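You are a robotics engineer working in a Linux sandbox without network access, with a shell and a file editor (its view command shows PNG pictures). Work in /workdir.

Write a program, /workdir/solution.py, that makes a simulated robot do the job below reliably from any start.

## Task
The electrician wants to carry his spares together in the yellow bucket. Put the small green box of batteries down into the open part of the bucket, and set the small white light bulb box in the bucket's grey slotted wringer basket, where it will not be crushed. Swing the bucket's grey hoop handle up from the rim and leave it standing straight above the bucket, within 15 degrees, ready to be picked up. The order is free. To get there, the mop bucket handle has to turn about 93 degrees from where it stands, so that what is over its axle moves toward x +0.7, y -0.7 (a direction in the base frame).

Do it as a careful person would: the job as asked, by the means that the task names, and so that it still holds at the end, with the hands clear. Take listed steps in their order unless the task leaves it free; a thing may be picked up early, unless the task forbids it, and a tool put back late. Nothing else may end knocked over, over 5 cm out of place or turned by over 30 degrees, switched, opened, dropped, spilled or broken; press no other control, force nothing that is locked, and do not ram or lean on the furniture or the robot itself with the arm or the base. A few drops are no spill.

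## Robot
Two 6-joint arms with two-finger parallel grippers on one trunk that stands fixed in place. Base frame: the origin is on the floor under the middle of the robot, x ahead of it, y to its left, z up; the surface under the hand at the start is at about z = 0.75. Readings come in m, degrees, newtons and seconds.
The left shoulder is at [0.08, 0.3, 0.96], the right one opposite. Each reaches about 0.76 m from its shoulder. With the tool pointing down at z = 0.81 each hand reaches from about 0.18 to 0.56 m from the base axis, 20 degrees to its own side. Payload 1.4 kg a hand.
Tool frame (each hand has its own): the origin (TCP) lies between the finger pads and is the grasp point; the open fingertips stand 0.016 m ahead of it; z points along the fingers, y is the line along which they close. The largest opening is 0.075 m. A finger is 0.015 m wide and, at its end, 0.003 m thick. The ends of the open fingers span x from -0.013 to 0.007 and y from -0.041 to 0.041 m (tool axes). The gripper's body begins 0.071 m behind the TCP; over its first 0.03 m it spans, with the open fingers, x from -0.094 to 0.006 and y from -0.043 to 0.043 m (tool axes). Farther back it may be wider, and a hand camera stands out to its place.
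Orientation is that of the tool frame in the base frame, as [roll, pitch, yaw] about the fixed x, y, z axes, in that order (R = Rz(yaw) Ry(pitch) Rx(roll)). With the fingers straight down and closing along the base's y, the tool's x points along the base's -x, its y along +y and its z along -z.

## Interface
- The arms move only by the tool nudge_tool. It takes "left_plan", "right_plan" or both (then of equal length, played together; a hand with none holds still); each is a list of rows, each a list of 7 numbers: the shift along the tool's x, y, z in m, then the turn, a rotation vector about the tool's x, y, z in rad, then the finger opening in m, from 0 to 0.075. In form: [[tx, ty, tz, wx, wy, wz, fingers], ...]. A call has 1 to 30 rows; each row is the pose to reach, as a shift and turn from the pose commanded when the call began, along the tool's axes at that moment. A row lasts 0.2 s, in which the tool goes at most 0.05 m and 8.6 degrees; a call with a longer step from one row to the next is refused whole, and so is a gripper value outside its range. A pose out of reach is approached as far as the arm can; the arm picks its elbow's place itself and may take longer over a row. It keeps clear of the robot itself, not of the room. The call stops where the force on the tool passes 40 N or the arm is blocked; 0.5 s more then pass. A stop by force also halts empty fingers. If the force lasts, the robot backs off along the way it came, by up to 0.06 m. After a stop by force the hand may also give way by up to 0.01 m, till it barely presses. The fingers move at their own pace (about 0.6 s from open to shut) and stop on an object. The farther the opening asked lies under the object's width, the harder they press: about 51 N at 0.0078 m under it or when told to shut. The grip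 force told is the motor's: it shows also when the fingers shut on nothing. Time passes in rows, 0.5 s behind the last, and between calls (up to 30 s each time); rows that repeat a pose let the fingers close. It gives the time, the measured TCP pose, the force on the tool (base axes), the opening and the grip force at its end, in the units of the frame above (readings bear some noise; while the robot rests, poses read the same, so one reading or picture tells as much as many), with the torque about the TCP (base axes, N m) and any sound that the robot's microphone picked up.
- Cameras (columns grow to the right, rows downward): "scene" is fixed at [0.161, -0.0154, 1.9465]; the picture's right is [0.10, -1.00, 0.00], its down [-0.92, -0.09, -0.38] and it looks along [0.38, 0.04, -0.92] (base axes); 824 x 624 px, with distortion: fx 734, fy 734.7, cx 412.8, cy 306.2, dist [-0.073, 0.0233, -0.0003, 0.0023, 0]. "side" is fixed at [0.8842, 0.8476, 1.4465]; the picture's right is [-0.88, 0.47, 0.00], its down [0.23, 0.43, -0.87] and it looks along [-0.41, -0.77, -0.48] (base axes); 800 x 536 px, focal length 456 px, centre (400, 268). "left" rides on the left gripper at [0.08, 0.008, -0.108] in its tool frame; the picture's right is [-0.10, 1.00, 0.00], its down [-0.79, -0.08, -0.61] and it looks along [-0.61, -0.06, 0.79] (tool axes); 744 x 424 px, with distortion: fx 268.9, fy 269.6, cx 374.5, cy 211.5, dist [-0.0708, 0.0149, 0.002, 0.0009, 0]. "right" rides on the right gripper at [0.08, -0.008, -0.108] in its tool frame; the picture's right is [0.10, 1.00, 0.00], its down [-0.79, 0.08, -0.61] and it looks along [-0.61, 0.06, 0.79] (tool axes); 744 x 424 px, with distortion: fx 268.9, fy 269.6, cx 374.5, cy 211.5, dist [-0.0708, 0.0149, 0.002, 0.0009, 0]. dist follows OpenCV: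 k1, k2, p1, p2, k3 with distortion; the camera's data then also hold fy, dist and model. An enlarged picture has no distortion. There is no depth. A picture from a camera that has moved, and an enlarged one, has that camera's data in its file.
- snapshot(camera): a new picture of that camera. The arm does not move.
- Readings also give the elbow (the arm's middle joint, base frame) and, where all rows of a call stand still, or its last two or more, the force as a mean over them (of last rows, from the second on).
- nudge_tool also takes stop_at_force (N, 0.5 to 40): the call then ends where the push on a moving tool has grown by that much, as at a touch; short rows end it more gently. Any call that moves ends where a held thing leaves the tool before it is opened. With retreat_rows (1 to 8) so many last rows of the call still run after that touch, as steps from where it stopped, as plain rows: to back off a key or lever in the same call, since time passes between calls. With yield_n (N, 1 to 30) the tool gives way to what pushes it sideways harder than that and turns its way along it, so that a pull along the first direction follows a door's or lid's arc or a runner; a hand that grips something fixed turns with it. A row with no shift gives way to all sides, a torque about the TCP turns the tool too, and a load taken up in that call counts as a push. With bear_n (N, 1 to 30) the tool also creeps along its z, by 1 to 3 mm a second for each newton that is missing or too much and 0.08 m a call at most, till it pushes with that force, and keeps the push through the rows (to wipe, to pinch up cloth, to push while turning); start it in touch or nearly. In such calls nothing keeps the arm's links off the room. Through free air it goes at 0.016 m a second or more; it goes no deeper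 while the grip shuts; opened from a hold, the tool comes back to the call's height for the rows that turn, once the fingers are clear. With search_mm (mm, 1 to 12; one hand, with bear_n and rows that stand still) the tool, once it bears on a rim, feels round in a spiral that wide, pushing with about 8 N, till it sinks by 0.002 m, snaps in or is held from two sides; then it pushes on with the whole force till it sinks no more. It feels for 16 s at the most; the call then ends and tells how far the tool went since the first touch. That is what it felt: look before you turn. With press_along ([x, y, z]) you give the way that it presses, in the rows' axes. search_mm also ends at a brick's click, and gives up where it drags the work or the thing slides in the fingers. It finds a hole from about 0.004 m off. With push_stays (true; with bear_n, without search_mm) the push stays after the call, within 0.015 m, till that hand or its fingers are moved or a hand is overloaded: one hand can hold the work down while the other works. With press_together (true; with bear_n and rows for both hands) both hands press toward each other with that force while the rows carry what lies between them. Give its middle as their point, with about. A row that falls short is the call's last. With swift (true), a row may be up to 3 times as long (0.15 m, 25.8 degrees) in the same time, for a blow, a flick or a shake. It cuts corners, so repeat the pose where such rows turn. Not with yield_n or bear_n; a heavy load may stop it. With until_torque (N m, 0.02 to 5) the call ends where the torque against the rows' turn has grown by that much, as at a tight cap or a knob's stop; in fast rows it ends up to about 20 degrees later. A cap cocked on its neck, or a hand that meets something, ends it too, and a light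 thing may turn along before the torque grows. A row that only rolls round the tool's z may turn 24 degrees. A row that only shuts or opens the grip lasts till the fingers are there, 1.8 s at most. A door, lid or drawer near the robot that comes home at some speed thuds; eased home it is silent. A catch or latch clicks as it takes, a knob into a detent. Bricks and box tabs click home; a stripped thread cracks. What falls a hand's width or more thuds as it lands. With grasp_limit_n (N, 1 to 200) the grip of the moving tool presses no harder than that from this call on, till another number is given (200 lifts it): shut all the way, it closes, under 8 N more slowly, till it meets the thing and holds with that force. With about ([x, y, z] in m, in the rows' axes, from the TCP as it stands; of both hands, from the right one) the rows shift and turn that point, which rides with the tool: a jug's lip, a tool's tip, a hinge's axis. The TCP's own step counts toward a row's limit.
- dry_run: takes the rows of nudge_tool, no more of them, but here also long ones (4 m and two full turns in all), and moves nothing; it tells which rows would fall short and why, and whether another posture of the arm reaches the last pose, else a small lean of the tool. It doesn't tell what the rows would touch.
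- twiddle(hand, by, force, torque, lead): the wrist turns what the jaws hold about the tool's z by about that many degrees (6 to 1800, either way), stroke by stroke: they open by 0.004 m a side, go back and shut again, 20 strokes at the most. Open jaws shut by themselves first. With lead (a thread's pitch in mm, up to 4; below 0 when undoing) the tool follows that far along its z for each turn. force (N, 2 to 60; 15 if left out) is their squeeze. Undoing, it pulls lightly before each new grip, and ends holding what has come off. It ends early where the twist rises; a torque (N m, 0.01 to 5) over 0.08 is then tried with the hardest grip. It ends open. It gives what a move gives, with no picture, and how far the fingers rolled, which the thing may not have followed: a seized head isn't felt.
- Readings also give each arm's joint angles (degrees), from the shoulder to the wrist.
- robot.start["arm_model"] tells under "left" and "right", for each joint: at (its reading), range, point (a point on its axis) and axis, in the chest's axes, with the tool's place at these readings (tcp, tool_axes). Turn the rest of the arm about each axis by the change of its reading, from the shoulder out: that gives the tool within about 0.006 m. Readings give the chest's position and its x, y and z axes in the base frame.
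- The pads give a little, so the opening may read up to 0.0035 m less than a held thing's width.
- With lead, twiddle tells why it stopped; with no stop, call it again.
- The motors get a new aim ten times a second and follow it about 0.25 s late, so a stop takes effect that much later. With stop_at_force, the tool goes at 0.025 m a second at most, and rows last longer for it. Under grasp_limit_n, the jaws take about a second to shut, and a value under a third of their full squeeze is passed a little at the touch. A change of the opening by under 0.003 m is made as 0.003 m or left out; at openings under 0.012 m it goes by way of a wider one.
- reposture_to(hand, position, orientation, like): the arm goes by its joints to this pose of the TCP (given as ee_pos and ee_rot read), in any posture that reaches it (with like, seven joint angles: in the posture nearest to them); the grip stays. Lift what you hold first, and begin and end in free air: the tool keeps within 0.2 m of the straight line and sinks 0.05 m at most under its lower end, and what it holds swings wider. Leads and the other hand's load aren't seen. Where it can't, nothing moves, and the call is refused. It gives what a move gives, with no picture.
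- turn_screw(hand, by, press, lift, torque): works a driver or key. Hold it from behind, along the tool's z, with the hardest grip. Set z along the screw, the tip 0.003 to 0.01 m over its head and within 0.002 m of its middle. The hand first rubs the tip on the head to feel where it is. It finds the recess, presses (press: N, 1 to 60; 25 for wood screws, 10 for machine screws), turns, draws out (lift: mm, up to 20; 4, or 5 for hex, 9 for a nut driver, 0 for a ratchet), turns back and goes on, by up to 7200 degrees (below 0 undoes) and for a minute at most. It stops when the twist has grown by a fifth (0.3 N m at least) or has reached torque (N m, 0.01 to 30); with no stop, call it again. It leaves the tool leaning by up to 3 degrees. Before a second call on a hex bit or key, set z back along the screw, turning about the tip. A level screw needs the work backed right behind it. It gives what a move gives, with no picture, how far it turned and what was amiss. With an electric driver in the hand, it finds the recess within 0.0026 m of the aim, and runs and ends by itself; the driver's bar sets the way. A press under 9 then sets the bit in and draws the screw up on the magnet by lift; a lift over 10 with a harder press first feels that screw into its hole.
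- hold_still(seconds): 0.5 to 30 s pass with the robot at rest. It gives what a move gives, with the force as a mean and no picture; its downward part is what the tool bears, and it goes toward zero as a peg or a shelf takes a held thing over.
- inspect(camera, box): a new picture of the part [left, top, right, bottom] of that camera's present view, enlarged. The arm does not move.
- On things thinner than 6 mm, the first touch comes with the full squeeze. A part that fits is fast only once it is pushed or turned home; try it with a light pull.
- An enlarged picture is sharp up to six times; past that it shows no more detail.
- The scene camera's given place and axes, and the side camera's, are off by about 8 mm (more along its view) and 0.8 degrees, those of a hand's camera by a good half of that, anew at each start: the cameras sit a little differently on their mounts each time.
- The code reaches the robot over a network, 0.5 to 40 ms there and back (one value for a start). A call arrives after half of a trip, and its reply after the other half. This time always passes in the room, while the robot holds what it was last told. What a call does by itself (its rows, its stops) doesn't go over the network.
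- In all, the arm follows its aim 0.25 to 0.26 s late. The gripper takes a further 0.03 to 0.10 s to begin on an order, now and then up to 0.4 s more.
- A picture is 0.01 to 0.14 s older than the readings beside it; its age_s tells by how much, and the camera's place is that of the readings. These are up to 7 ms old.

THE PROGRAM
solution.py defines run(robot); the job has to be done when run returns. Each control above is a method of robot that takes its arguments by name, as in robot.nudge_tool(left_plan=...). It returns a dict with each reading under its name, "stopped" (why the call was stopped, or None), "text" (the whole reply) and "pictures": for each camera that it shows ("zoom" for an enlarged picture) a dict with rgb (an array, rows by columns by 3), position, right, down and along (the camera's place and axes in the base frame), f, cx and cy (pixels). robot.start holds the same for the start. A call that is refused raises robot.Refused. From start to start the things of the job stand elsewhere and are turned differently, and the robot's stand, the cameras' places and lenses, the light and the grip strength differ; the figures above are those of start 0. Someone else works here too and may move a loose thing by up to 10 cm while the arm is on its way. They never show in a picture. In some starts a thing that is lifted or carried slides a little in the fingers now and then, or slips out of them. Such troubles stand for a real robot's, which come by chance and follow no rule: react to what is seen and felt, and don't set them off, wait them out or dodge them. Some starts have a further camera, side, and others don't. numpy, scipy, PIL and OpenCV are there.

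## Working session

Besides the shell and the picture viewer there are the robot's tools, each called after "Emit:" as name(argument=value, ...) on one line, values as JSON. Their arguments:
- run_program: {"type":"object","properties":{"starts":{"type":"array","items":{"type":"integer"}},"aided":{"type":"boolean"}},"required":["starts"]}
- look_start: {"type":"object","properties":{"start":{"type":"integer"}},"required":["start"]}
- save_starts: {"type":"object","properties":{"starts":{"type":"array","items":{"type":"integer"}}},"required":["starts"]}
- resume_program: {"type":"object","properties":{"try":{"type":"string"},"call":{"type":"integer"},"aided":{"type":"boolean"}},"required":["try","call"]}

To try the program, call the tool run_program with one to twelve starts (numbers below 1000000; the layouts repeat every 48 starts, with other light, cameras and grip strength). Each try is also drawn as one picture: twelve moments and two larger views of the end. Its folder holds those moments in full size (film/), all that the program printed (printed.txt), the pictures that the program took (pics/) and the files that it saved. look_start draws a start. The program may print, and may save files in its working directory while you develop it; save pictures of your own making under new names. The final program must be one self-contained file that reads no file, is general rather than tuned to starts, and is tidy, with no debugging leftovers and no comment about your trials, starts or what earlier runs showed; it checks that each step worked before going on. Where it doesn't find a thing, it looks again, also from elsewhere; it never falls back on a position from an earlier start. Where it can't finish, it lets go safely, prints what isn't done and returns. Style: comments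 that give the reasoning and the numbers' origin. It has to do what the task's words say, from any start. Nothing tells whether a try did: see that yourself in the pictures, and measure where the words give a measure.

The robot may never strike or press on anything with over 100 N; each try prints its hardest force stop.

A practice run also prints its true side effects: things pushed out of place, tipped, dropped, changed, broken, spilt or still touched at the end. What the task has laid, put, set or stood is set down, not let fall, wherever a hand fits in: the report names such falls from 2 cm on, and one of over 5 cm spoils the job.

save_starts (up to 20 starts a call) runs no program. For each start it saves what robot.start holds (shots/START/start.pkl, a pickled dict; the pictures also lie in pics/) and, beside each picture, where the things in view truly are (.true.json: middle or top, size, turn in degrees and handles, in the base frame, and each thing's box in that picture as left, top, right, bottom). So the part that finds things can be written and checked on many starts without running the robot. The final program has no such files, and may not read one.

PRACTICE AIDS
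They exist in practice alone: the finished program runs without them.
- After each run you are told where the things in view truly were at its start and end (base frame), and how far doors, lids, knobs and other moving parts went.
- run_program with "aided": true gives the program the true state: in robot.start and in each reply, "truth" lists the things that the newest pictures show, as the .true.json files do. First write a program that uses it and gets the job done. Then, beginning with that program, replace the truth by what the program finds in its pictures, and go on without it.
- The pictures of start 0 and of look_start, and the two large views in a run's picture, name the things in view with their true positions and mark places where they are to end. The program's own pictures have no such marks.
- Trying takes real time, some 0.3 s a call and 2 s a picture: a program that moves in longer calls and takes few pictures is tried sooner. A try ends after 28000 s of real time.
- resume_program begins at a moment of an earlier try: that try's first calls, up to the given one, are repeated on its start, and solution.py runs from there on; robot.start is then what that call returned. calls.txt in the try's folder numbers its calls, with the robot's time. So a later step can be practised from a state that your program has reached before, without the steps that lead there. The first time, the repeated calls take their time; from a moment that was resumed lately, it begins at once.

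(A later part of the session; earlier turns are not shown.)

```bash
cd /workdir/dev; cat build.sh; wc -l src/*.py; ls /workdir/runs | tail -15
```

```text
#!/bin/bash
# build.sh dev LIMIT | final
cd /workdir/dev
cat src/*.py > ../solution.py
if [ "$1" = dev ]; then sed "s/LIMIT/$2/" tail.py >> ../solution.py; fi
python -m py_compile ../solution.py && wc -l ../solution.py; python -m pyflakes ../solution.py 2>/dev/null | head
  103 src/a_base.py
  278 src/b_vision.py
  112 src/c_models.py
  186 src/d_boxes.py
  145 src/e_body.py
  337 src/f_plan.py
  266 src/g_scene.py
  395 src/h_job.py
 1822 total
021_start51
021_start81
021_start86
022_start145
022_start149
022_start152
022_start156
022_start158
022_start161
022_start165
022_start168
022_start171
022_start174
022_start179
022_start183
```

```bash
cd /workdir/dev; cat src/a_base.py src/b_vision.py
```

```text
"""Puts the electrician's two boxes into the mop bucket and stands its hoop upright.

The right arm stands the bulb box in the basket. The gripper fits down the open part only one way round,
so the left arm swings the bucket by its lip, lowers the battery box to its floor, and swings it back.
Then it raises the hoop. Things are found by fitting their known shapes to the edges in the pictures; the
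same fits calibrate the cameras and the arms. Each step is checked, and begun again if it has not worked.
"""
from itertools import chain, islice, permutations, product

import cv2
import numpy as np
from scipy.linalg import block_diag
from scipy.optimize import minimize
from scipy.spatial import cKDTree
from scipy.spatial.transform import Rotation

# ---------------------------------------------------------------- geometry
# Poses are 4x4 matrices; lengths are in m and angles in degrees.

UP = np.array([0.0, 0.0, 1.0])
TABLE = 0.75  # height of the table top, as the task gives it
OPEN = 0.075  # the gripper's largest opening


def pose(position=(0, 0, 0), rotation=np.eye(3)):
    out = np.eye(4)
    out[:3, :3], out[:3, 3] = rotation, position
    return out


def shift(x=0.0, y=0.0, z=0.0):
    return pose((x, y, z))


def turn(axis, degrees):
    """A turn about an axis; an array of angles gives an array of turns."""
    i, j = {"x": (1, 2), "y": (2, 0), "z": (0, 1)}[axis]
    c, s = np.cos(np.radians(degrees)), np.sin(np.radians(degrees))
    out = np.eye(4) + np.zeros(np.shape(degrees) + (4, 4))
    out[..., i, i], out[..., i, j], out[..., j, i], out[..., j, j] = c, -s, s, c
    return out


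def nudged(step):
    """The pose of a shift (m) and a rotation vector (rad)."""
    return pose(step[:3], Rotation.from_rotvec(step[3:]).as_matrix())


def step_of(a):
    return np.r_[a[:3, 3], Rotation.from_matrix(a[:3, :3]).as_rotvec()]


def inverse(a):
    return pose(-a[:3, :3].T @ a[:3, 3], a[:3, :3].T)


def apply(a, points):
    """Points moved by a pose, or by each of an array of poses."""
    return np.asarray(points) @ np.swapaxes(a[..., :3, :3], -1, -2) + (a[:3, 3] if a.ndim == 2 else a[..., None, :3, 3])


def unit(v):
    return v / (np.linalg.norm(v, axis=-1, keepdims=True) + 1e-12)


def heading(v):
    return np.degrees(np.arctan2(v[1], v[0]))


def wrap(degrees, period=360):
    return (degrees + period / 2) % period - period / 2


def standing(place):
    """The pose of a thing at place = (x, y, yaw); its z is the base frame's."""
    return shift(place[0], place[1]) @ turn("z", place[2])


def place_of(a):
    return np.r_[a[:2, 3], heading(a[:3, 0])]


def pointing(position, azimuth, tilt, roll=0.0):
    """A tool pose whose fingers lean by tilt from straight down toward azimuth.

    With no roll they close horizontally, and the hand's camera is on their lower side.
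    """
    return pose(position) @ turn("z", azimuth) @ turn("y", 180 - tilt) @ turn("z", roll)


def apart(a, b):
    """The distance and the angle between two poses."""
    cosine = ((a[:3, :3] * b[:3, :3]).sum() - 1) / 2
    return np.linalg.norm(a[:3, 3] - b[:3, 3]), np.degrees(np.arccos(np.clip(cosine, -1, 1)))


def ramp(x, low, high):
    return np.clip((x - low) / (high - low), 0, 1)


def cheapest(options):
    """The second of the pair (cost, thing) whose cost is least, or None."""
    return min(options, key=lambda option: option[0], default=(0, None))[1]

# ---------------------------------------------------------------- pictures

def sample(image, uv):
    """The image's values at the points uv, interpolated."""
    flat = np.asarray(uv, np.float32).reshape(-1, 2)
    # cv2.remap takes maps of limited size only, so fold the list into rows.
    folded = np.resize(flat, (len(flat) // 1000 + 1, 1000, 2))
    out = cv2.remap(image, folded, None, cv2.INTER_LINEAR, borderMode=cv2.BORDER_REPLICATE)
    return out.reshape(-1, *image.shape[2:])[:len(flat)].reshape(*np.shape(uv)[:-1], *image.shape[2:])


def yellowness(colour):
    """About 0.3 on the bucket and under 0.15 on wood; a ratio, so that shade does not change it."""
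    r, g, b = np.moveaxis(colour, -1, 0)
    return (np.minimum(r, g) - b - 0.5 * np.abs(g - 0.8 * r)) / (r + g + 10)


class Edges:
    """Edge points of a picture with their normals, searchable by place and direction."""
    BINS = 16

    def __init__(self, uv, normal, size):
        self.uv, self.normal, self.size, self.fields = uv, normal, size, None

    def distance(self, uv, normal):
        """Pixels from each of uv to the nearest edge that faces about the same way."""
        height, width = self.size
        if self.fields is None:
            self.fields = np.empty((self.BINS, height, width), np.float32)
            for k in range(self.BINS):
                angle = 2 * np.pi * k / self.BINS
                col, row = self.uv[self.normal @ [np.cos(angle), np.sin(angle)] > 0.94].round().astype(int).T
                free = np.ones(self.size, np.uint8)
                free[row, col] = 0
                self.fields[k] = np.minimum(cv2.distanceTransform(free, cv2.DIST_L2, 3), 99)
        k = np.round(np.arctan2(normal[..., 1], normal[..., 0]) / (2 * np.pi) * self.BINS).astype(int) % self.BINS
        col, row = np.moveaxis(uv.round().astype(int), -1, 0)
        return self.fields[k, row.clip(0, height - 1), col.clip(0, width - 1)]

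    def offset(self, uv, normal, reach):
        """Pixels along each normal to the nearest like edge; 99 where there is none within reach."""
        if not len(self.uv) or not len(uv):
            return np.full(len(uv), 99.0)
        weight = 2.2 * reach  # so that a normal which is 26 degrees off is out of reach
        tree = cKDTree(np.hstack([self.uv, weight * self.normal]), balanced_tree=False)
        far, k = tree.query(np.hstack([uv, weight * normal]))
        return np.where(far < reach, ((self.uv[k] - uv) * normal).sum(1), 99.0)


def told_pose(data):
    axes = np.array([data["right"], data["down"], data["along"]], float).T
    return pose(data["position"], Rotation.from_matrix(axes).as_matrix())


class Picture:
    """One camera picture: its lens and its edges. camera(unknowns) is the pose that it was taken from."""

    def __init__(self, data, camera=None, fixed=False):
        self.camera, self.fixed = camera, fixed
        self.colour = cv2.GaussianBlur(np.asarray(data["rgb"], np.float32), (0, 0), 1.0)
        self.size = self.colour.shape[:2]
        self.focal = np.array([data["f"], data.get("fy") or data["f"]])
        self.centre = np.array([data["cx"], data["cy"]])
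        self.dist = np.zeros(5) if data.get("dist") is None else np.array(data["dist"], float)
        self.hidden = np.zeros(self.size, np.uint8)
        uv, normal = self.find_edges()
        self.plain = Edges(np.vstack([uv, uv]), np.vstack([normal, -normal]), self.size)
        # Yellow edges have their normals pointing out of the yellow.
        back, front = (yellowness(sample(self.colour, uv + d * normal)) for d in (-3, 3))
        keep = (np.maximum(back, front) > 0.17) & (np.minimum(back, front) < 0.21) & (np.abs(back - front) > 0.06)
        self.yellow = Edges(uv[keep], (normal * np.sign(back - front)[:, None])[keep], self.size)

    def find_edges(self):
        """Ridges of the colour gradient, placed between pixels by a parabola."""
        gx, gy = (cv2.Sobel(self.colour, cv2.CV_32F, k, 1 - k, scale=1 / 8) for k in (1, 0))
        xx, yy, xy = (gx * gx).sum(2), (gy * gy).sum(2), (gx * gy).sum(2)
        strength = np.sqrt((xx + yy + np.hypot(xx - yy, 2 * xy)) / 2)
        # Most of a picture is flat, so the median gradient is its grain.
        row, col = np.nonzero(strength[3:-3, 3:-3] > max(1.5, 2 * np.median(strength)))
        row, col = row + 3, col + 3
        angle = 0.5 * np.arctan2(2 * xy[row, col], xx[row, col] - yy[row, col])
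        uv, normal = np.stack([col, row], 1).astype(float), np.stack([np.cos(angle), np.sin(angle)], 1)
        low, mid, high = sample(strength, uv - normal), strength[row, col], sample(strength, uv + normal)
        k = (mid > low) & (mid >= high)
        return uv[k] + normal[k] * (0.5 * (low - high)[k] / (low + high - 2 * mid)[k])[:, None], normal[k]

    def distort(self, xy):
        k1, k2, p1, p2, k3 = self.dist
        x, y = xy[..., 0], xy[..., 1]
        r = x * x + y * y
        gain = 1 + r * (k1 + r * (k2 + r * k3))
        return np.stack([x * gain + 2 * p1 * x * y + p2 * (r + 2 * x * x),
                         y * gain + 2 * p2 * x * y + p1 * (r + 2 * y * y)], -1)

    def project(self, points):
        """Pixels of points in the camera's frame."""
        xy = points[..., :2] / np.maximum(points[..., 2:], 0.005)
        return self.distort(xy.clip(-3, 3)) * self.focal + self.centre

    def rays(self, uv):
        """Directions in the camera's frame of the pixels uv."""
        xy = seen = (np.asarray(uv) - self.centre) / self.focal
        for _ in range(10):
            xy = xy + seen - self.distort(xy)
        return np.concatenate([xy, np.ones_like(xy[..., :1])], -1)

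    def hide(self, points):
        """Marks what lies within these points of the camera's frame as covered."""
        cv2.fillConvexPoly(self.hidden, cv2.convexHull(self.project(points).astype(np.int32)), 1)

    def shows(self, uv):
        height, width = self.size
        col, row = np.moveaxis(uv.round().astype(int), -1, 0)
        inside = (col > 4) & (col < width - 5) & (row > 4) & (row < height - 5)
        return inside & (self.hidden[row.clip(0, height - 1), col.clip(0, width - 1)] == 0)


# ---------------------------------------------------------------- shapes

YELLOW, GREY, BAND = 1, 2, 3  # labels of faces: an outline runs where the label changes


def grid_faces(grid):
    return np.stack([grid[:-1, :-1], grid[:-1, 1:], grid[1:, 1:], grid[1:, :-1]], 2).reshape(-1, 4, 3)


def patch(corners, n=6):
    """A four-cornered patch as n by n faces."""
    a, b, c, d = np.asarray(corners, float)
    s, t = np.meshgrid(*[np.linspace(0, 1, n + 1)] * 2)
    s, t = s[..., None], t[..., None]
    return grid_faces((1 - t) * (a + s * (b - a)) + t * (d + s * (c - d)))


def cuboid(low, high, n=6):
    """The six sides of a box, each as n by n faces."""
    corners = np.array([[x, y, z] for x in (low[0], high[0]) for y in (low[1], high[1]) for z in (low[2], high[2])])
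    sides = ((0, 1, 3, 2), (4, 5, 7, 6), (0, 1, 5, 4), (2, 3, 7, 6), (0, 2, 6, 4), (1, 3, 7, 5))
    return [patch(corners[list(side)], n) for side in sides]


def swept(profile, centre=0.0, arc=360, n=48):
    """A profile of (half length, half width, height) swept round an oval."""
    a, b, z = np.asarray(profile, float).T[..., None]
    t = np.radians(np.linspace(0, arc, n + 1))
    return grid_faces(np.stack([centre + a * np.cos(t), b * np.sin(t), z + 0 * t], -1))


class Shape:
    """A rigid thing as small labelled faces, of which it tells the outline that a camera sees."""

    def __init__(self, parts):
        self.faces = np.concatenate([faces for faces, _ in parts])
        self.labels = np.concatenate([np.full(len(faces), label) for faces, label in parts])
        start, end = self.faces.reshape(-1, 3), np.roll(self.faces, -1, 1).reshape(-1, 3)
        keys = np.column_stack([((start + end) / 2 + 1e-7).round(5), self.labels.repeat(4)])
        _, self.first, self.shared = np.unique(keys, axis=0, return_index=True, return_inverse=True)
        self.start, self.end = start[self.first], end[self.first]

    def draw(self, picture, view):
        """Which face each pixel shows (-1 for none), painted from far to near, and how far each face is."""
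        points = apply(view, self.faces)
        corners = (16 * picture.project(points)).round().astype(np.int32)
        far = np.linalg.norm(points.mean(1), axis=1)
        image = np.full(picture.size, -1, np.int32)
        order = np.argsort(-far)
        for k in order[points[order, :, 2].min(1) > 0.005]:
            cv2.fillConvexPoly(image, corners[k], int(k), cv2.LINE_8, 4)
        return image, far

    def outline(self, picture, view):
        """Points of the visible outline, their normals in the picture, and which of them bound yellow."""
        image, far = self.draw(picture, view)
        corners = picture.project(apply(view, self.faces))
        along = np.roll(corners, -1, 1) - corners
        outward = unit(along[..., ::-1] * [1, -1])
        outward *= np.sign((outward * (corners + along / 2 - corners.mean(1, keepdims=True))).sum(2, keepdims=True))
        # The faces at an edge lie on both sides of it within a surface, and on one side at an outline.
        normal = np.zeros((len(self.first), 2))
        np.add.at(normal, self.shared.ravel(), outward.reshape(-1, 2))
        length = np.linalg.norm(along, axis=2).ravel()[self.first].clip(0, 150)
        length *= (np.linalg.norm(normal, axis=1) > 0.5) & (apply(view, self.start)[:, 2] > 0.02)
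        # One point every 4 pixels along those edges.
        at = np.interp(np.arange(2, length.sum() - 1, 4), np.r_[0, length.cumsum()], np.arange(len(length) + 1))
        edge = at.astype(int)
        points = self.start[edge] + (self.end - self.start)[edge] * (at % 1)[:, None]
        uv = picture.project(apply(view, points))
        keep = picture.shows(uv)
        points, uv, face, normal = points[keep], uv[keep], self.first[edge[keep]] // 4, unit(normal[edge[keep]])
        inner, outer = (image[tuple((uv + d * normal).round().astype(int).T[::-1])] for d in (-1.5, 2.5))
        own, beyond = self.labels[face], np.where(outer < 0, 0, self.labels[outer])
        keep = ((inner >= 0) & (self.labels[inner] == own) & (far[inner] > far[face] - 0.06) & (beyond != own)
                & ((outer < 0) | (far[outer] > far[face] - 0.005)))
        normal[beyond == YELLOW] *= -1
        return points[keep], normal[keep], ((own == YELLOW) | (beyond == YELLOW))[keep]


def search(shape, picture, view, spread, rng):
    """The step of a shape's pose, of covariance spread, that lays its outline best on the edges.

    Random poses are drawn, and drawn again round the best of them, with an ever sharper measure.
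    """
    points, normal, yellow = shape.outline(picture, view)
    if len(points) < 10:
        return np.zeros(6)
    k = rng.permutation(len(points))[:130]
    points, normal, yellow = points[k], normal[k], yellow[k]
    # Colour makes a yellow edge far less likely to be mistaken than a plain one.
    weights = np.where(yellow, 3.0, 1.0) / np.where(yellow, 3.0, 1.0).sum()
    values, vectors = np.linalg.eigh(spread)
    root = vectors * np.sqrt(values.clip(0))
    draws = rng.normal(size=(3000, 6))
    for blur, scatter in ((7, 0.4), (5, 0.25), (3.5, 0.14), (2.5, 0.07), (2, 0)):
        steps = draws @ root.T
        moved = points @ Rotation.from_rotvec(steps[:, 3:]).as_matrix().transpose(0, 2, 1) + steps[:, None, :3]
        uv = picture.project(apply(view, moved))
        far = np.empty(uv.shape[:2])
        for edges, k in ((picture.yellow, yellow), (picture.plain, ~yellow)):
            if k.any():
                far[:, k] = edges.distance(uv[:, k], normal[k])
        merit = 1 / (1 + (far / blur) ** 2) @ weights - 0.003 * (draws ** 2).sum(1)
        best = draws[np.argsort(-merit)[:40]]
        draws = np.vstack([best, best.repeat(25, 0) + scatter * rng.normal(size=(1000, 6))])
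    return root @ best[0]


def derivative(view_of, x):
    """How a shape's pose steps, in its own frame, with each of the unknowns x."""
    back = inverse(view_of(x))
    return np.stack([step_of(back @ view_of(x + 1e-5 * e)) for e in np.eye(len(x))], 1) / 1e-5


def offsets(picture, uv, normal, yellow, reach):
    out = np.empty(len(uv))
    for edges, k in ((picture.yellow, yellow), (picture.plain, ~yellow)):
        out[k] = edges.offset(uv[k], normal[k], reach)
    return out


def fit(shape, picture, view_of, mean, cov, tries=2, wanted=0.0):
    """Fits unknowns x, on which the shape's pose view_of(x) before the camera depends, to the edges.

    mean and cov are what is known of x beforehand. Returns the share of the outline that
    then lies within 1.5 pixels of an edge, and the new mean and cov. The best of so many
    tries counts, and up to six more are made while its share is less than wanted.
    """
    rng = np.random.default_rng(0)
    start = derivative(view_of, mean)
    spread = start @ cov @ start.T
    prior = np.linalg.inv(cov)
    best = 0.0, mean, cov
    for made in range(tries + 6):
        if made >= tries and best[0] >= wanted:
            break
        step = search(shape, picture, view_of(mean), spread, rng)
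        x = mean + cov @ start.T @ np.linalg.solve(spread + 1e-10 * np.eye(6), step)
        for k, reach in enumerate((8, 8, 6, 4, 4, 3, 3, 3)):
            view = view_of(x)
            if k % 2 == 0:
                points, normal, yellow = shape.outline(picture, view)
                slope = derivative(view_of, x)
            if len(points) < 20:
                break
            uv = picture.project(apply(view, points))
            off = offsets(picture, uv, normal, yellow, reach)
            jac = np.stack([((picture.project(apply(view @ nudged(1e-5 * e), points)) - uv) * normal).sum(1)
                            for e in np.eye(6)], 1) @ slope / 1e-5
            # Neighbouring points err together: count the outline as 60 measures of reach / 4 pixels.
            weight = 60 / max(len(off), 60) / (reach / 4) ** 2 / (1 + (2.5 * off / reach) ** 2) ** 2 * (off < 99)
            information = jac.T @ (jac * weight[:, None]) + prior
            x = x + np.linalg.solve(information, jac.T @ (weight * off) - prior @ (x - mean))
        else:
            share = np.mean(np.abs(off) < 1.5)
            if share > best[0]:
                best = share, x, np.linalg.inv(information)
    return best
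```

```bash
cd /workdir/dev; cat src/c_models.py src/d_boxes.py src/e_body.py
```

```text
# ---------------------------------------------------------------- the bucket
# Its frame has x toward the open part and y toward the side where the hoop lies; its heights are
# the base frame's. Its measures come from fitting this model to pictures taken from all round.

LIP = np.array([0.1853, 0.1358, 1.0122])  # half length, half width and height of the lip's middle
HOOP = np.array([0.1959, 0.1437, 0.996])  # half length and radius of the hoop's middle line, height of its axle
HOOP_SECTION = (0.008, 0.0035)  # half its width and half its thickness
HOOP_AT_REST = 93.0  # degrees from upright toward +y, as the task gives it
BASKET = -0.065  # x of the basket's axis
BASKET_FLOOR, BUCKET_FLOOR = 0.907, 0.754


def hoop_frame(angle):
    """The hoop's frame in the bucket's: x along the axle, y to the hoop's top."""
    return shift(z=HOOP[2]) @ turn("x", 90 - angle)


def section(a, b, z, w, h, c=0.0015):
    """A ring's profile round (a, b, z): a rectangle of half sizes w and h whose corners are cut by c."""
    corners = ((w, c - h), (w, h - c), (w - c, h), (c - w, h), (-w, h - c), (-w, c - h), (c - w, -h), (w - c, -h))
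    return [(a + i, b + i, z + j) for i, j in corners + corners[:1]]


def hoop_faces():
    return swept(section(*HOOP[:2], 0, *HOOP_SECTION), arc=180, n=40)


def bucket_shape(hoop):
    foot, top = (0.1573, 0.1153, TABLE), (0.1746, 0.1333, 1.01)
    wall = swept(np.vstack([np.linspace((0, 0, TABLE), foot, 4)[:-1], np.linspace(foot, top, 12), LIP]))
    lip = swept(section(*LIP, 0.0033, 0.0058), n=72)
    cone = np.linspace((0.0632, 0.0632, BASKET_FLOOR), (0.1046, 0.1046, 1.035), 7)
    basket = swept(np.vstack([(0, 0, BASKET_FLOOR), cone]), BASKET, n=40)
    rim = swept(section(0.1079, 0.1079, 1.0393, 0.004, 0.0028), BASKET)
    clips = [cuboid((x0, y0, 1.0173), (x1, y1, 1.0383), 3) for x0, y0, x1, y1 in (
        (-0.0892, 0.108, -0.0408, 0.1317), (-0.0892, -0.1317, -0.0408, -0.108), (-0.1932, -0.0242, -0.174, 0.0242))]
    return Shape([(wall, YELLOW), (lip, YELLOW), (basket, GREY), (rim, GREY),
                  (np.concatenate(sum(clips, [])), GREY), (apply(hoop_frame(hoop), hoop_faces()), BAND)])


def grey(colour):
    r, _, b = np.moveaxis(np.log(colour + 6), -1, 0)
    return ramp(r - b, 0.35, 0.2) * ramp(b, 3.6, 4.0)


def hoop_angle(picture, view):
    """The angle at which the hoop of a bucket at pose view before the camera shows as a grey band between edges."""
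    band = Shape([(hoop_faces(), BAND)])
    t = np.radians(np.arange(15, 166, 3))
    middle = np.stack([HOOP[0] * np.cos(t), HOOP[1] * np.sin(t), 0 * t], 1)

    def merit(angle):
        at = view @ hoop_frame(angle)
        points, normal, _ = band.outline(picture, at)
        far = picture.plain.distance(picture.project(apply(at, points)), normal)
        tint = grey(sample(picture.colour, picture.project(apply(at, middle)))).mean()
        return (1 / (1 + (far / 2) ** 2)).sum() / (len(far) + 20) * (0.5 + tint)

    return max(np.arange(-HOOP_AT_REST, HOOP_AT_REST + 1, 1.5), key=merit)


def bucket_guess(picture, camera):
    """A rough place of the bucket in a picture from above: where its lip and basket explain the colours."""
    t = np.radians(np.arange(0, 360, 10))
    ring = lambda a, b, z, centre=0.0: np.stack([centre + a * np.cos(t), b * np.sin(t), z + 0 * t], 1)
    open_part = np.array([(u, v, 1.01) for u in (0.08, 0.11, 0.14) for v in (-0.06, -0.03, 0, 0.03, 0.06)])
    wanted = [(open_part, 1.0), (ring(0.183, 0.133, 1.015)[np.cos(t) > 0], 1.0),
              (ring(0.1, 0.1, 1.04, BASKET), -1.0), (ring(0.06, 0.06, 1.04, BASKET), -0.5), (ring(0.2, 0.15, 1.0), -0.3)]
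    points = np.vstack([p for p, _ in wanted])
    weights = np.concatenate([np.full(len(p), w / len(p)) for p, w in wanted])
    yellow = cv2.GaussianBlur(ramp(yellowness(picture.colour), 0.15, 0.22), (0, 0), 2)
    basket = cv2.GaussianBlur(grey(picture.colour), (0, 0), 2)
    grid = np.mgrid[0.2:0.9:0.015, -0.5:0.5:0.015].reshape(2, -1).T
    found = []
    for yaw in range(0, 360, 10):
        world = apply(turn("z", yaw), points) + np.insert(grid, 2, 0, 1)[:, None]
        uv = picture.project(apply(inverse(camera), world))
        merit = sample(yellow, uv) @ weights + sample(basket, uv) @ (-weights * (weights < -0.01))
        found.append((merit.max(), np.r_[grid[merit.argmax()], yaw]))
    return max(found, key=lambda item: item[0])[1]


def beyond_oval(x, y, a, b):
    """About how far (x, y) lies outside the oval of half axes a and b."""
    size = np.hypot(x / a, y / b) + 1e-9
    return (size - 1) * size / (np.hypot(x / a ** 2, y / b ** 2) + 1e-9)


def beyond_corner(a, b):
    """The signed distance from a corner, given the distances a and b beyond its two faces."""
    return np.hypot(a.clip(0), b.clip(0)) + np.minimum(np.maximum(a, b), 0)


def bucket_gap(points, hoop, inside=False):
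    """How far points in the bucket's frame are from its wall, basket and hoop.

    With inside, all but the open part and the air above counts as solid.
    """
    x, y, z = np.moveaxis(points, -1, 0)
    rise = z.clip(TABLE, 1.018) - TABLE
    wall = beyond_oval(x, y, 0.1543 + 0.0664 * rise, 0.1123 + 0.0692 * rise)  # from its inner face
    cone = np.hypot(x - BASKET, y) - np.interp(z, (BASKET_FLOOR, 1.025, 1.04), (0.065, 0.103, 0.112))
    if inside:
        return np.minimum(beyond_corner(-wall, z - 1.018), beyond_corner(cone, np.maximum(z - 1.042, 0.903 - z)))
    thick = np.interp(z, (0.99, 1.005), (0.004, 0.014))
    _, out, across = np.moveaxis(apply(inverse(hoop_frame(hoop)), points), -1, 0)
    band = np.maximum(np.abs(beyond_oval(x, out, *HOOP[:2])) - HOOP_SECTION[0], -out)
    return np.minimum.reduce([beyond_corner(np.maximum(-wall, wall - thick), z - 1.018),
                              beyond_corner(np.maximum(cone, -cone - 0.007), np.maximum(z - 1.042, 0.903 - z)),
                              beyond_corner(band, np.abs(across) - HOOP_SECTION[1])])


# ---------------------------------------------------------------- the two boxes

def green(colour):
    r, g, b = np.moveaxis(np.log(colour + 6), -1, 0)
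    return ramp(g - r, -0.02, 0.1) * ramp(g - b, 0.15, 0.3)


def blue(colour):
    r, _, b = np.moveaxis(np.log(colour + 6), -1, 0)
    return ramp(b - r, 0.0, 0.25)


def pale(colour):
    """White card, also in the warm shade: brighter than the floor and less brown than the table."""
    r, _, b = np.moveaxis(np.log(colour + 6), -1, 0)
    return ramp(b, 3.3, 3.9) * ramp(r - b, 0.6, 0.25) * ramp(r - b, -0.2, 0.0)


class Box:
    """A carton: a cuboid round its own middle, with a main colour and perhaps a blue band under its top.

    It is taken with the tool leaning by one of tilts, best by tilt, and held with force N. Each of the
    holds, best first, tells how far the TCP is from the box's near end and from its top.
    """

    def __init__(self, name, size, colour, band, weight, force, tilt, tilts, holds):
        self.name, self.size, self.colour, self.band = name, np.array(size), colour, band
        self.weight, self.force, self.tilt, self.tilts, self.holds = weight, force, tilt, tilts, holds
        # The ways it may rest, with their odds: it may have fallen over, but more likely it stands.
        rests = [(1.0, np.eye(4)), (0.85, turn("x", 90))] + [(0.85, turn("y", -90))] * (not band)
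        self.rests = [(odds, shift(z=np.abs(rest[2, :3]) @ self.size / 2) @ rest) for odds, rest in rests]
        self.normals = np.vstack([np.eye(3), -np.eye(3)])
        sides = [(i, j) for i in range(6) for j in range(i) if (i - j) % 3]
        steps = np.linspace(-0.82, 0.82, 8)[:, None]
        # Points along the twelve edges, with the two sides that meet there.
        self.sides = np.repeat(sides, 8, 0)
        along = np.cross(self.normals[self.sides[:, 0]], self.normals[self.sides[:, 1]])
        self.along, self.points = along, (self.normals[self.sides].sum(1) + along * np.tile(steps, (12, 1))) * self.size / 2
        # Nine spots on each side, and three on the band of each upright side.
        grid = np.array([(a, b) for a in (-0.6, 0, 0.6) for b in (-0.6, 0, 0.6)])
        self.spots = np.vstack([np.insert(grid, k % 3, self.normals[k].sum(), 1) for k in range(6)]) * self.size / 2
        self.spot_side = np.arange(6).repeat(9)
        self.on_band = (self.spot_side % 3 != 2) & (self.spots[:, 2] > 0.01) & band
        self.spots[self.on_band, 2] = self.size[2] / 2 - 0.005

    def seen(self, picture, views):
        """For many poses: how squarely each side is seen, and the edge points' pixels, normals and weights."""
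        turned, middle = views[:, :3, :3].transpose(0, 2, 1), views[:, None, :3, 3]
        facing = -(self.normals @ turned * unit(self.normals * self.size / 2 @ turned + middle)).sum(2)
        uv, ahead = (picture.project((self.points + d * self.along) @ turned + middle) for d in (0, 0.004))
        normal = unit(ahead - uv)[..., ::-1] * [1, -1]
        length = np.linalg.norm(ahead - uv, axis=2) * np.abs(self.along @ self.size)
        pair = facing[:, self.sides]
        # An edge between two visible sides shows only by shading, so it counts less than the outline.
        weight = length * (pair.max(2) > 0) * np.where(pair.min(2) > 0, 0.4, 1.0)
        return facing, uv, normal, weight

    def outline(self, picture, view):
        _, uv, normal, weight = (a[0] for a in self.seen(picture, view[None]))
        keep = (weight > 0.15 * weight.max()) & picture.shows(uv)
        return self.points[keep], normal[keep], np.zeros(keep.sum(), bool)

    def likeness(self, picture, views, blur):
        """From 0 to 1, how well the picture shows the box at each of the poses."""
        facing, uv, normal, weight = self.seen(picture, views)
        shown = picture.shows(uv)
        weight = weight / weight.sum(1, keepdims=True).clip(1e-9)
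        near = lambda at: 1 / (1 + (picture.plain.distance(at, normal) / blur) ** 2)
        # Print and slots have edges everywhere: an edge counts less when there are more just outside it.
        outward = normal * np.sign((normal * (uv - uv.mean(1, keepdims=True))).sum(2, keepdims=True))
        outside = uv + (2.5 * blur + 2) * outward
        edges = (weight * np.where(shown, near(uv) * (1 - 0.5 * near(outside)), 0.35)).sum(1)
        spots = picture.project(self.spots @ views[:, :3, :3].transpose(0, 2, 1) + views[:, None, :3, 3])
        colours, area = sample(picture.colour, spots), facing[:, self.spot_side].clip(0) * picture.shows(spots)
        inside = (self.colour(colours) * area * ~self.on_band).sum(1) / ((area * ~self.on_band).sum(1) + 0.5)
        around = (weight * self.colour(sample(picture.colour, outside))).sum(1)
        band = (blue(colours) * area * self.on_band).sum(1) / ((area * self.on_band).sum(1) + 0.5)
        return edges * (0.3 + 0.7 * ramp(inside, 0, 0.6)) * (1 - 0.4 * around) * (1 + 0.3 * band)

    def candidates(self, picture, camera, near, radius, floor=TABLE):
        """The likeliest poses of the box on a floor within radius of the point near, as (likeness, pose)."""
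        found = []
        for odds, rest in self.rests:
            found += [(odds * likeness, at)
                      for likeness, at in self.resting(picture, camera, near, radius, shift(z=floor) @ rest)]
            if found and max(likeness for likeness, _ in found) > SURE:
                break
        return sorted(found, key=lambda item: -item[0])

    def resting(self, picture, camera, near, radius, rest):
        """The likeliest poses that come from the pose rest by sliding and turning: from a grid, then refined."""
        base, rng = inverse(camera), np.random.default_rng(0)

        def poses(places):
            out = turn("z", places[:, 2])
            out[:, :2, 3] = places[:, :2]
            return out @ rest

        grid = near[:2] + np.mgrid[-radius:radius:0.008, -radius:radius:0.008].reshape(2, -1).T
        middles = apply(base, np.insert(grid, 2, rest[2, 3], 1))
        uv = picture.project(middles)
        tint = cv2.blur(self.colour(picture.colour), (7, 7))
        keep = picture.shows(uv) & (middles[:, 2] > 0.05) & (np.linalg.norm(grid - near[:2], axis=1) < radius)
        keep &= sample(tint, uv) > 0.15
        if not keep.any():
            return []
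        pixel = np.median(np.linalg.norm(middles[keep], axis=1)) / picture.focal[0]
        period = 180 if not self.band else 90 if rest[2, 2] > 0.5 else 360
        places = np.array([(x, y, yaw) for x, y in grid[keep] for yaw in range(0, period, 15)])
        merit = np.concatenate([self.likeness(picture, base @ poses(part), max(2, 0.004 / pixel))
                                for part in np.array_split(places, len(places) // 2000 + 1)])
        found = []
        for _ in range(8):
            if merit.max() <= 0:
                break
            best = places[merit.argmax()]
            alike = np.abs(wrap(places[:, 2] - best[2], period)) < 40
            merit[alike & (np.linalg.norm(places[:, :2] - best[:2], axis=1) < 0.02)] = 0
            for scatter in (1.0, 0.5, 0.2):
                trials = np.vstack([best, best + scatter * rng.normal(size=(150, 3)) * [0.004, 0.004, 6]])
                likeness = self.likeness(picture, base @ poses(trials), max(1.2, 0.002 / pixel))
                best = trials[likeness.argmax()]
            found.append((likeness.max(), standing(best) @ rest))
        return found

    def close_up(self, picture, camera, believed, floor=TABLE):
        """The box's pose in a hand's picture, at or near the believed one, or None.

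        Its height is left free, since the camera's is a little off.
        """
        spread = np.diag([0.006, 0.006, 0.004, 0.01, 0.01, 0.08]) ** 2

        def fitted(at):
            place, rest = pose(at[:3, 3]), pose(rotation=at[:3, :3])
            _, step, _ = fit(self, picture, lambda x: inverse(camera) @ place @ nudged(x) @ rest, np.zeros(6), spread)
            at = place @ nudged(step) @ rest
            return self.likeness(picture, (inverse(camera) @ at)[None], 2.0)[0], at

        fits = [fitted(believed)]
        if fits[0][0] < SURE:  # someone may have moved it by 0.1 m
            fits += [fitted(at) for _, at in self.candidates(picture, camera, believed[:3, 3], 0.12, floor)[:3]]
        return cheapest((-likeness, at) for likeness, at in fits if likeness > LIKE)

    def in_hand(self, picture, mount, believed):
        """The held box's pose in the tool frame: it may have slid between the pads, and turned about them."""
        spread = np.diag([0.005, 0.001, 0.005, 0.015, 0.035, 0.015]) ** 2

        def likeness(poses, blur=2.0):
            return self.likeness(picture, inverse(mount) @ np.array(poses), blur)

        def fitted(at):
            return nudged(fit(self, picture, lambda x: inverse(mount) @ nudged(x) @ at, np.zeros(6), spread, 3)[1]) @ at

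        near = fitted(believed)
        before, after = likeness([believed, near])
        if max(before, after) > LIKE:
            return near if after > before else believed
        # Its weight, or a touch on the way up, may have made it droop.
        slides = np.arange(-0.012, 0.013, 0.004)
        grid = [shift(x, 0, z) @ turn("y", angle) @ believed for x, z, angle in product(slides, slides, range(0, 76, 3))]
        poses = [fitted(grid[k]) for k in likeness(grid, 5.0).argsort()[-3:]]
        far = poses[likeness(poses).argmax()]
        # So close to the camera few of its edges show: only a plain turn that fits far better is believed.
        return far if apart(far, believed)[1] > 12 and likeness([far])[0] > max(0.3, before + 0.15) else believed

    def settled(self, at):
        """The pose to which the box falls back, on its lower end, when it is let go at a leaning pose."""
        k = np.abs(at[2, :3]).argmax()
        axis = at[:3, k] * np.sign(at[2, k])
        righted = Rotation.align_vectors([UP], [axis])[0].as_matrix()
        return pose(at[:3, 3] + (UP - axis) * self.size[k] / 2, righted @ at[:3, :3])

    def surface(self, at, margin=0.0):
        return apply(at, block(-self.size / 2 - margin, self.size / 2 + margin, 0.03))


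LIKE, SURE = 0.42, 0.65  # the boxes reach a likeness of 0.45 to 0.8, other things seldom 0.4 and never 0.55
# The battery box is taken flat and near its end, so that it is reached far out and hangs steeply under the hand in the
# bucket; the lower it is held, the nearer it gets to the middle there. Its weight is what the arm's sag shows.
BATTERY = Box("battery box", (0.08, 0.04, 0.06), green, band=False, weight=3.5, force=35, tilt=54, tilts=range(50, 71, 2),
              holds=((0.012, 0.033), (0.012, 0.026), (0.012, 0.018), (0.018, 0.018), (0.014, 0.010)))
# The bulb box is light and must not be crushed. At this tilt the arm can stand it upright in the basket.
BULB = Box("bulb box", (0.05, 0.05, 0.1), pale, band=True, weight=0.4, force=10, tilt=36, tilts=range(0, 67, 4),
           holds=((0.018, 0.018), (0.018, 0.010), (0.010, 0.012)))


# ---------------------------------------------------------------- the arm's build
# Joints q are the six that move, from the shoulder out; side is +1 for the left arm and -1 for
# the right. Lengths and ranges are those of robot.start["arm_model"].

UPPER_ARM, FOREARM, WRIST, HAND = 0.264, (-0.06, 0, 0.245), 0.0739, (0.044, 0, 0.1665)
# The ranges less a few degrees. The elbow is straight at 14 degrees, where the arm cannot be steered,
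# and from 164 degrees on the hand may meet the upper arm.
LOW, HIGH = np.array([-80, -85, 22, -86, 5, -115]), np.array([80, 115, 165, 86, 175, 115])


def shoulder(side):
    return np.array([0.06, 0.3 * side, 0.96])


def links(q, side):
    """The frames of the forearm's end, the wrist and the tool, for joints q or an array of them."""
    q = np.moveaxis(q, -1, 0)
    forearm = (pose(shoulder(side)) @ turn("z", -side * q[0]) @ shift(x=0.02) @ turn("y", q[1])
               @ shift(z=UPPER_ARM) @ turn("y", q[2]) @ pose(FOREARM))
    wrist = forearm @ turn("y", q[3]) @ shift(z=WRIST)
    return forearm, wrist, wrist @ turn("x", side * (90 - q[4])) @ turn("z", -side * q[5]) @ pose(HAND)


def forward(q, side):
    return links(q, side)[2]


def joints_for(tool, side):
    """The joints that give a tool pose; if it is too far, those of the straight arm."""
    wrist = apply(tool, np.negative(HAND)) - shoulder(side)
    swing = heading(wrist)
    m = (turn("z", -swing) @ tool)[:3, :3]
    pitch = np.arctan2(m[0, 2], m[2, 2]) % (2 * np.pi)
    out, up = np.hypot(*wrist[:2]) - 0.02 - WRIST * np.sin(pitch), wrist[2] - WRIST * np.cos(pitch)
    lower = np.linalg.norm(FOREARM)
    bend = np.arccos(np.clip((out ** 2 + up ** 2 - UPPER_ARM ** 2 - lower ** 2) / (2 * UPPER_ARM * lower), -1, 1))
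    q2 = np.arctan2(out, up) - np.arctan2(lower * np.sin(bend), UPPER_ARM + lower * np.cos(bend))
    q3 = bend - np.arctan2(FOREARM[0], FOREARM[2])
    return np.degrees([-side * np.radians(swing), q2, q3, pitch - q2 - q3,
                       np.pi / 2 + side * np.arcsin(m[1, 2].clip(-1, 1)), -side * np.arctan2(m[1, 0], m[1, 1])])


def leeway(q):
    """Degrees from the nearest end of a joint's range; below zero if out of reach."""
    return np.minimum(q - LOW, HIGH - q).min(-1)


def within_range(q):
    """Joints in their ranges. If the elbow has to bend more, its neighbours keep the hand's way and lean."""
    short = max(0, LOW[2] - q[2])
    return np.clip(q + short * np.array([0, -0.49, 1, -0.51, 0, 0]), LOW, HIGH)


def block(low, high, spacing):
    """Points on the surface of a box."""
    axes = [np.linspace(a, b, int(np.ceil((b - a) / spacing)) + 1) for a, b in zip(low, high)]
    points = np.array(list(product(*axes)))
    return points[((points == points.min(0)) | (points == points.max(0))).any(1)]


def tube(radius, low, high):
    """Points on a tube along z."""
    t = np.radians(np.arange(0, 360, 36))
    heights = np.linspace(low, high, int((high - low) / 0.02) + 1)
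    return np.vstack([np.stack([radius * np.cos(t), radius * np.sin(t), z + 0 * t], 1) for z in heights])


# The task gives the fingertips and the gripper's plate; the rest is measured from pictures of the arm.
FINGER = np.array([(x, thick, z) for z, back, thick in ((0.016, -0.013, 0.003), (-0.018, -0.044, 0.009),
                                                        (-0.057, -0.094, 0.024)) for x in (back, 0.007)])
PALM = np.vstack([block((-0.094, -0.044, -0.09), (0.006, 0.044, -0.071), 0.03),
                  block((-0.094, -0.015, -0.115), (-0.07, 0.015, -0.1), 0.05),
                  tube(0.029, -0.197, -0.09) + [-0.044, 0, 0]])
CAMERA = np.vstack([apply(shift(0.0885, 0.008, -0.119) @ turn("y", -37.7), block([-0.011] * 3, [0.011] * 3, 0.03)),
                    block((0, 0, -0.128), (0.075, 0.009, -0.12), 0.015)])
MOTORS = np.vstack([apply(turn("y", 90), tube(0.029, -0.088, -0.03)),
                    block((-0.088, -0.016, -0.045), (-0.03, 0.016, -0.044), 0.05),
                    apply(shift(z=-WRIST) @ turn("x", 90), tube(0.034, -0.045, 0.045))])
SLEEVE = block((-0.01, -0.03, -0.18), (0.028, 0.03, -0.03), 0.03)


def hand_points(side, opening):
    """Points on the hand in the tool frame; with no opening given, without the fingers."""
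    fingers = [] if opening is None else [(FINGER + [0, opening / 2, 0]) * [1, sign, 1] for sign in (-1, 1)]
    return np.vstack([PALM, CAMERA * [1, side, 1], *fingers])


def body(q, side, hand):
    """Where the forearm, the wrist and the points hand of the tool frame are at joints q."""
    return np.concatenate([apply(frame, points) for frame, points in zip(links(q, side), (SLEEVE, MOTORS, hand))], -2)


def own_gap(points, side):
    """How far points are from the shoulder's motor and the beam under it, as dry_run maps them."""
    x, y, z = np.moveaxis(points - shoulder(side), -1, 0)
    return np.minimum(np.sqrt(x ** 2 + y ** 2 + z.clip(0) ** 2) - 0.075, beyond_corner(x - 0.075, z + 0.06))


def told_mount(side):
    """A hand camera's pose in its tool frame, as the task gives it."""
    along = unit(np.array([-0.6092, -0.06 * side, 0.7908]))
    down = unit(np.cross(along, [-0.098 * side, 0.995, 0]))
    return pose((0.08, 0.008 * side, -0.108), np.stack([np.cross(down, along), down, along], 1))


class Fingers:
    """The outline of the open fingers as their own camera sees it: a target to calibrate that camera."""
    # Chains of corners, measured from many hand pictures: (x, distance outside the pad, z) in the
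    # tool frame. The first chains belong to the finger away from the camera's side, the others to the near one.
    FAR = ([(.0058, .003, .016), (.0062, .0075, -.0121), (.0066, .0246, -.054), (.0067, .0246, -.0618)],
           [(.004, 0, .016), (-.0076, 0, .015), (-.0454, 0, -.0397)],
           [(.0006, -.0017, -.0711), (-.0009, -.0326, -.0703)])
    NEAR = ([(.0051, .0031, .016), (.006, .0073, -.0114), (.0053, .0237, -.0491), (.0039, .0249, -.0651)],
            [(-.0078, 0, .0158), (-.0411, 0, -.0378)],
            [(.0069, -.032, -.064), (.0069, -.013, -.0641)])

    def __init__(self, side):
        chains = [(np.array(corners) + [0, OPEN / 2, 0]) * [1, sign * side, 1]
                  for sign, group in ((-1, self.FAR), (1, self.NEAR)) for corners in group]
        start, along = np.vstack([c[:-1] for c in chains]), np.vstack([np.diff(c, axis=0) for c in chains])
        self.along = along.repeat(8, 0)
        self.points = start.repeat(8, 0) + self.along * np.tile(np.linspace(0.12, 0.88, 8), len(start))[:, None]

    def outline(self, picture, view):
        here, ahead = (picture.project(apply(view, self.points + d * self.along)) for d in (0, 0.01))
        return self.points, unit(ahead - here)[:, ::-1] * [1, -1], np.zeros(len(here), bool)


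def calibrated_mount(picture, side):
    """The camera's true pose in its tool frame, from a picture of the open fingers."""
    told = told_mount(side)
    spread = np.diag([0.003, 0.003, 0.006, 0.005, 0.005, 0.005]) ** 2  # a good half of the fixed cameras' error
    share, step, _ = fit(Fingers(side), picture, lambda x: inverse(told @ nudged(x)), np.zeros(6), spread, tries=3)
    return told @ nudged(step) if share > 0.5 else told


def hide_hand(picture, mount, opening):
    """Marks the part of a hand's picture that its own fingers and palm cover."""
    finger = np.array([(.009, -.002, .019), (.009, .006, .019), (.009, .028, -.05), (.009, .028, -.075),
                       (-.012, -.002, .019), (-.09, -.002, -.06), (.009, -.002, -.075)]) + [0, opening / 2, 0]
    palm = [(.009, -.06, -.06), (.009, .06, -.06), (.02, .06, -.11), (.02, -.06, -.11)]
    for part in (finger, finger * [1, -1, 1], palm):
        picture.hide(apply(inverse(mount), part))
```

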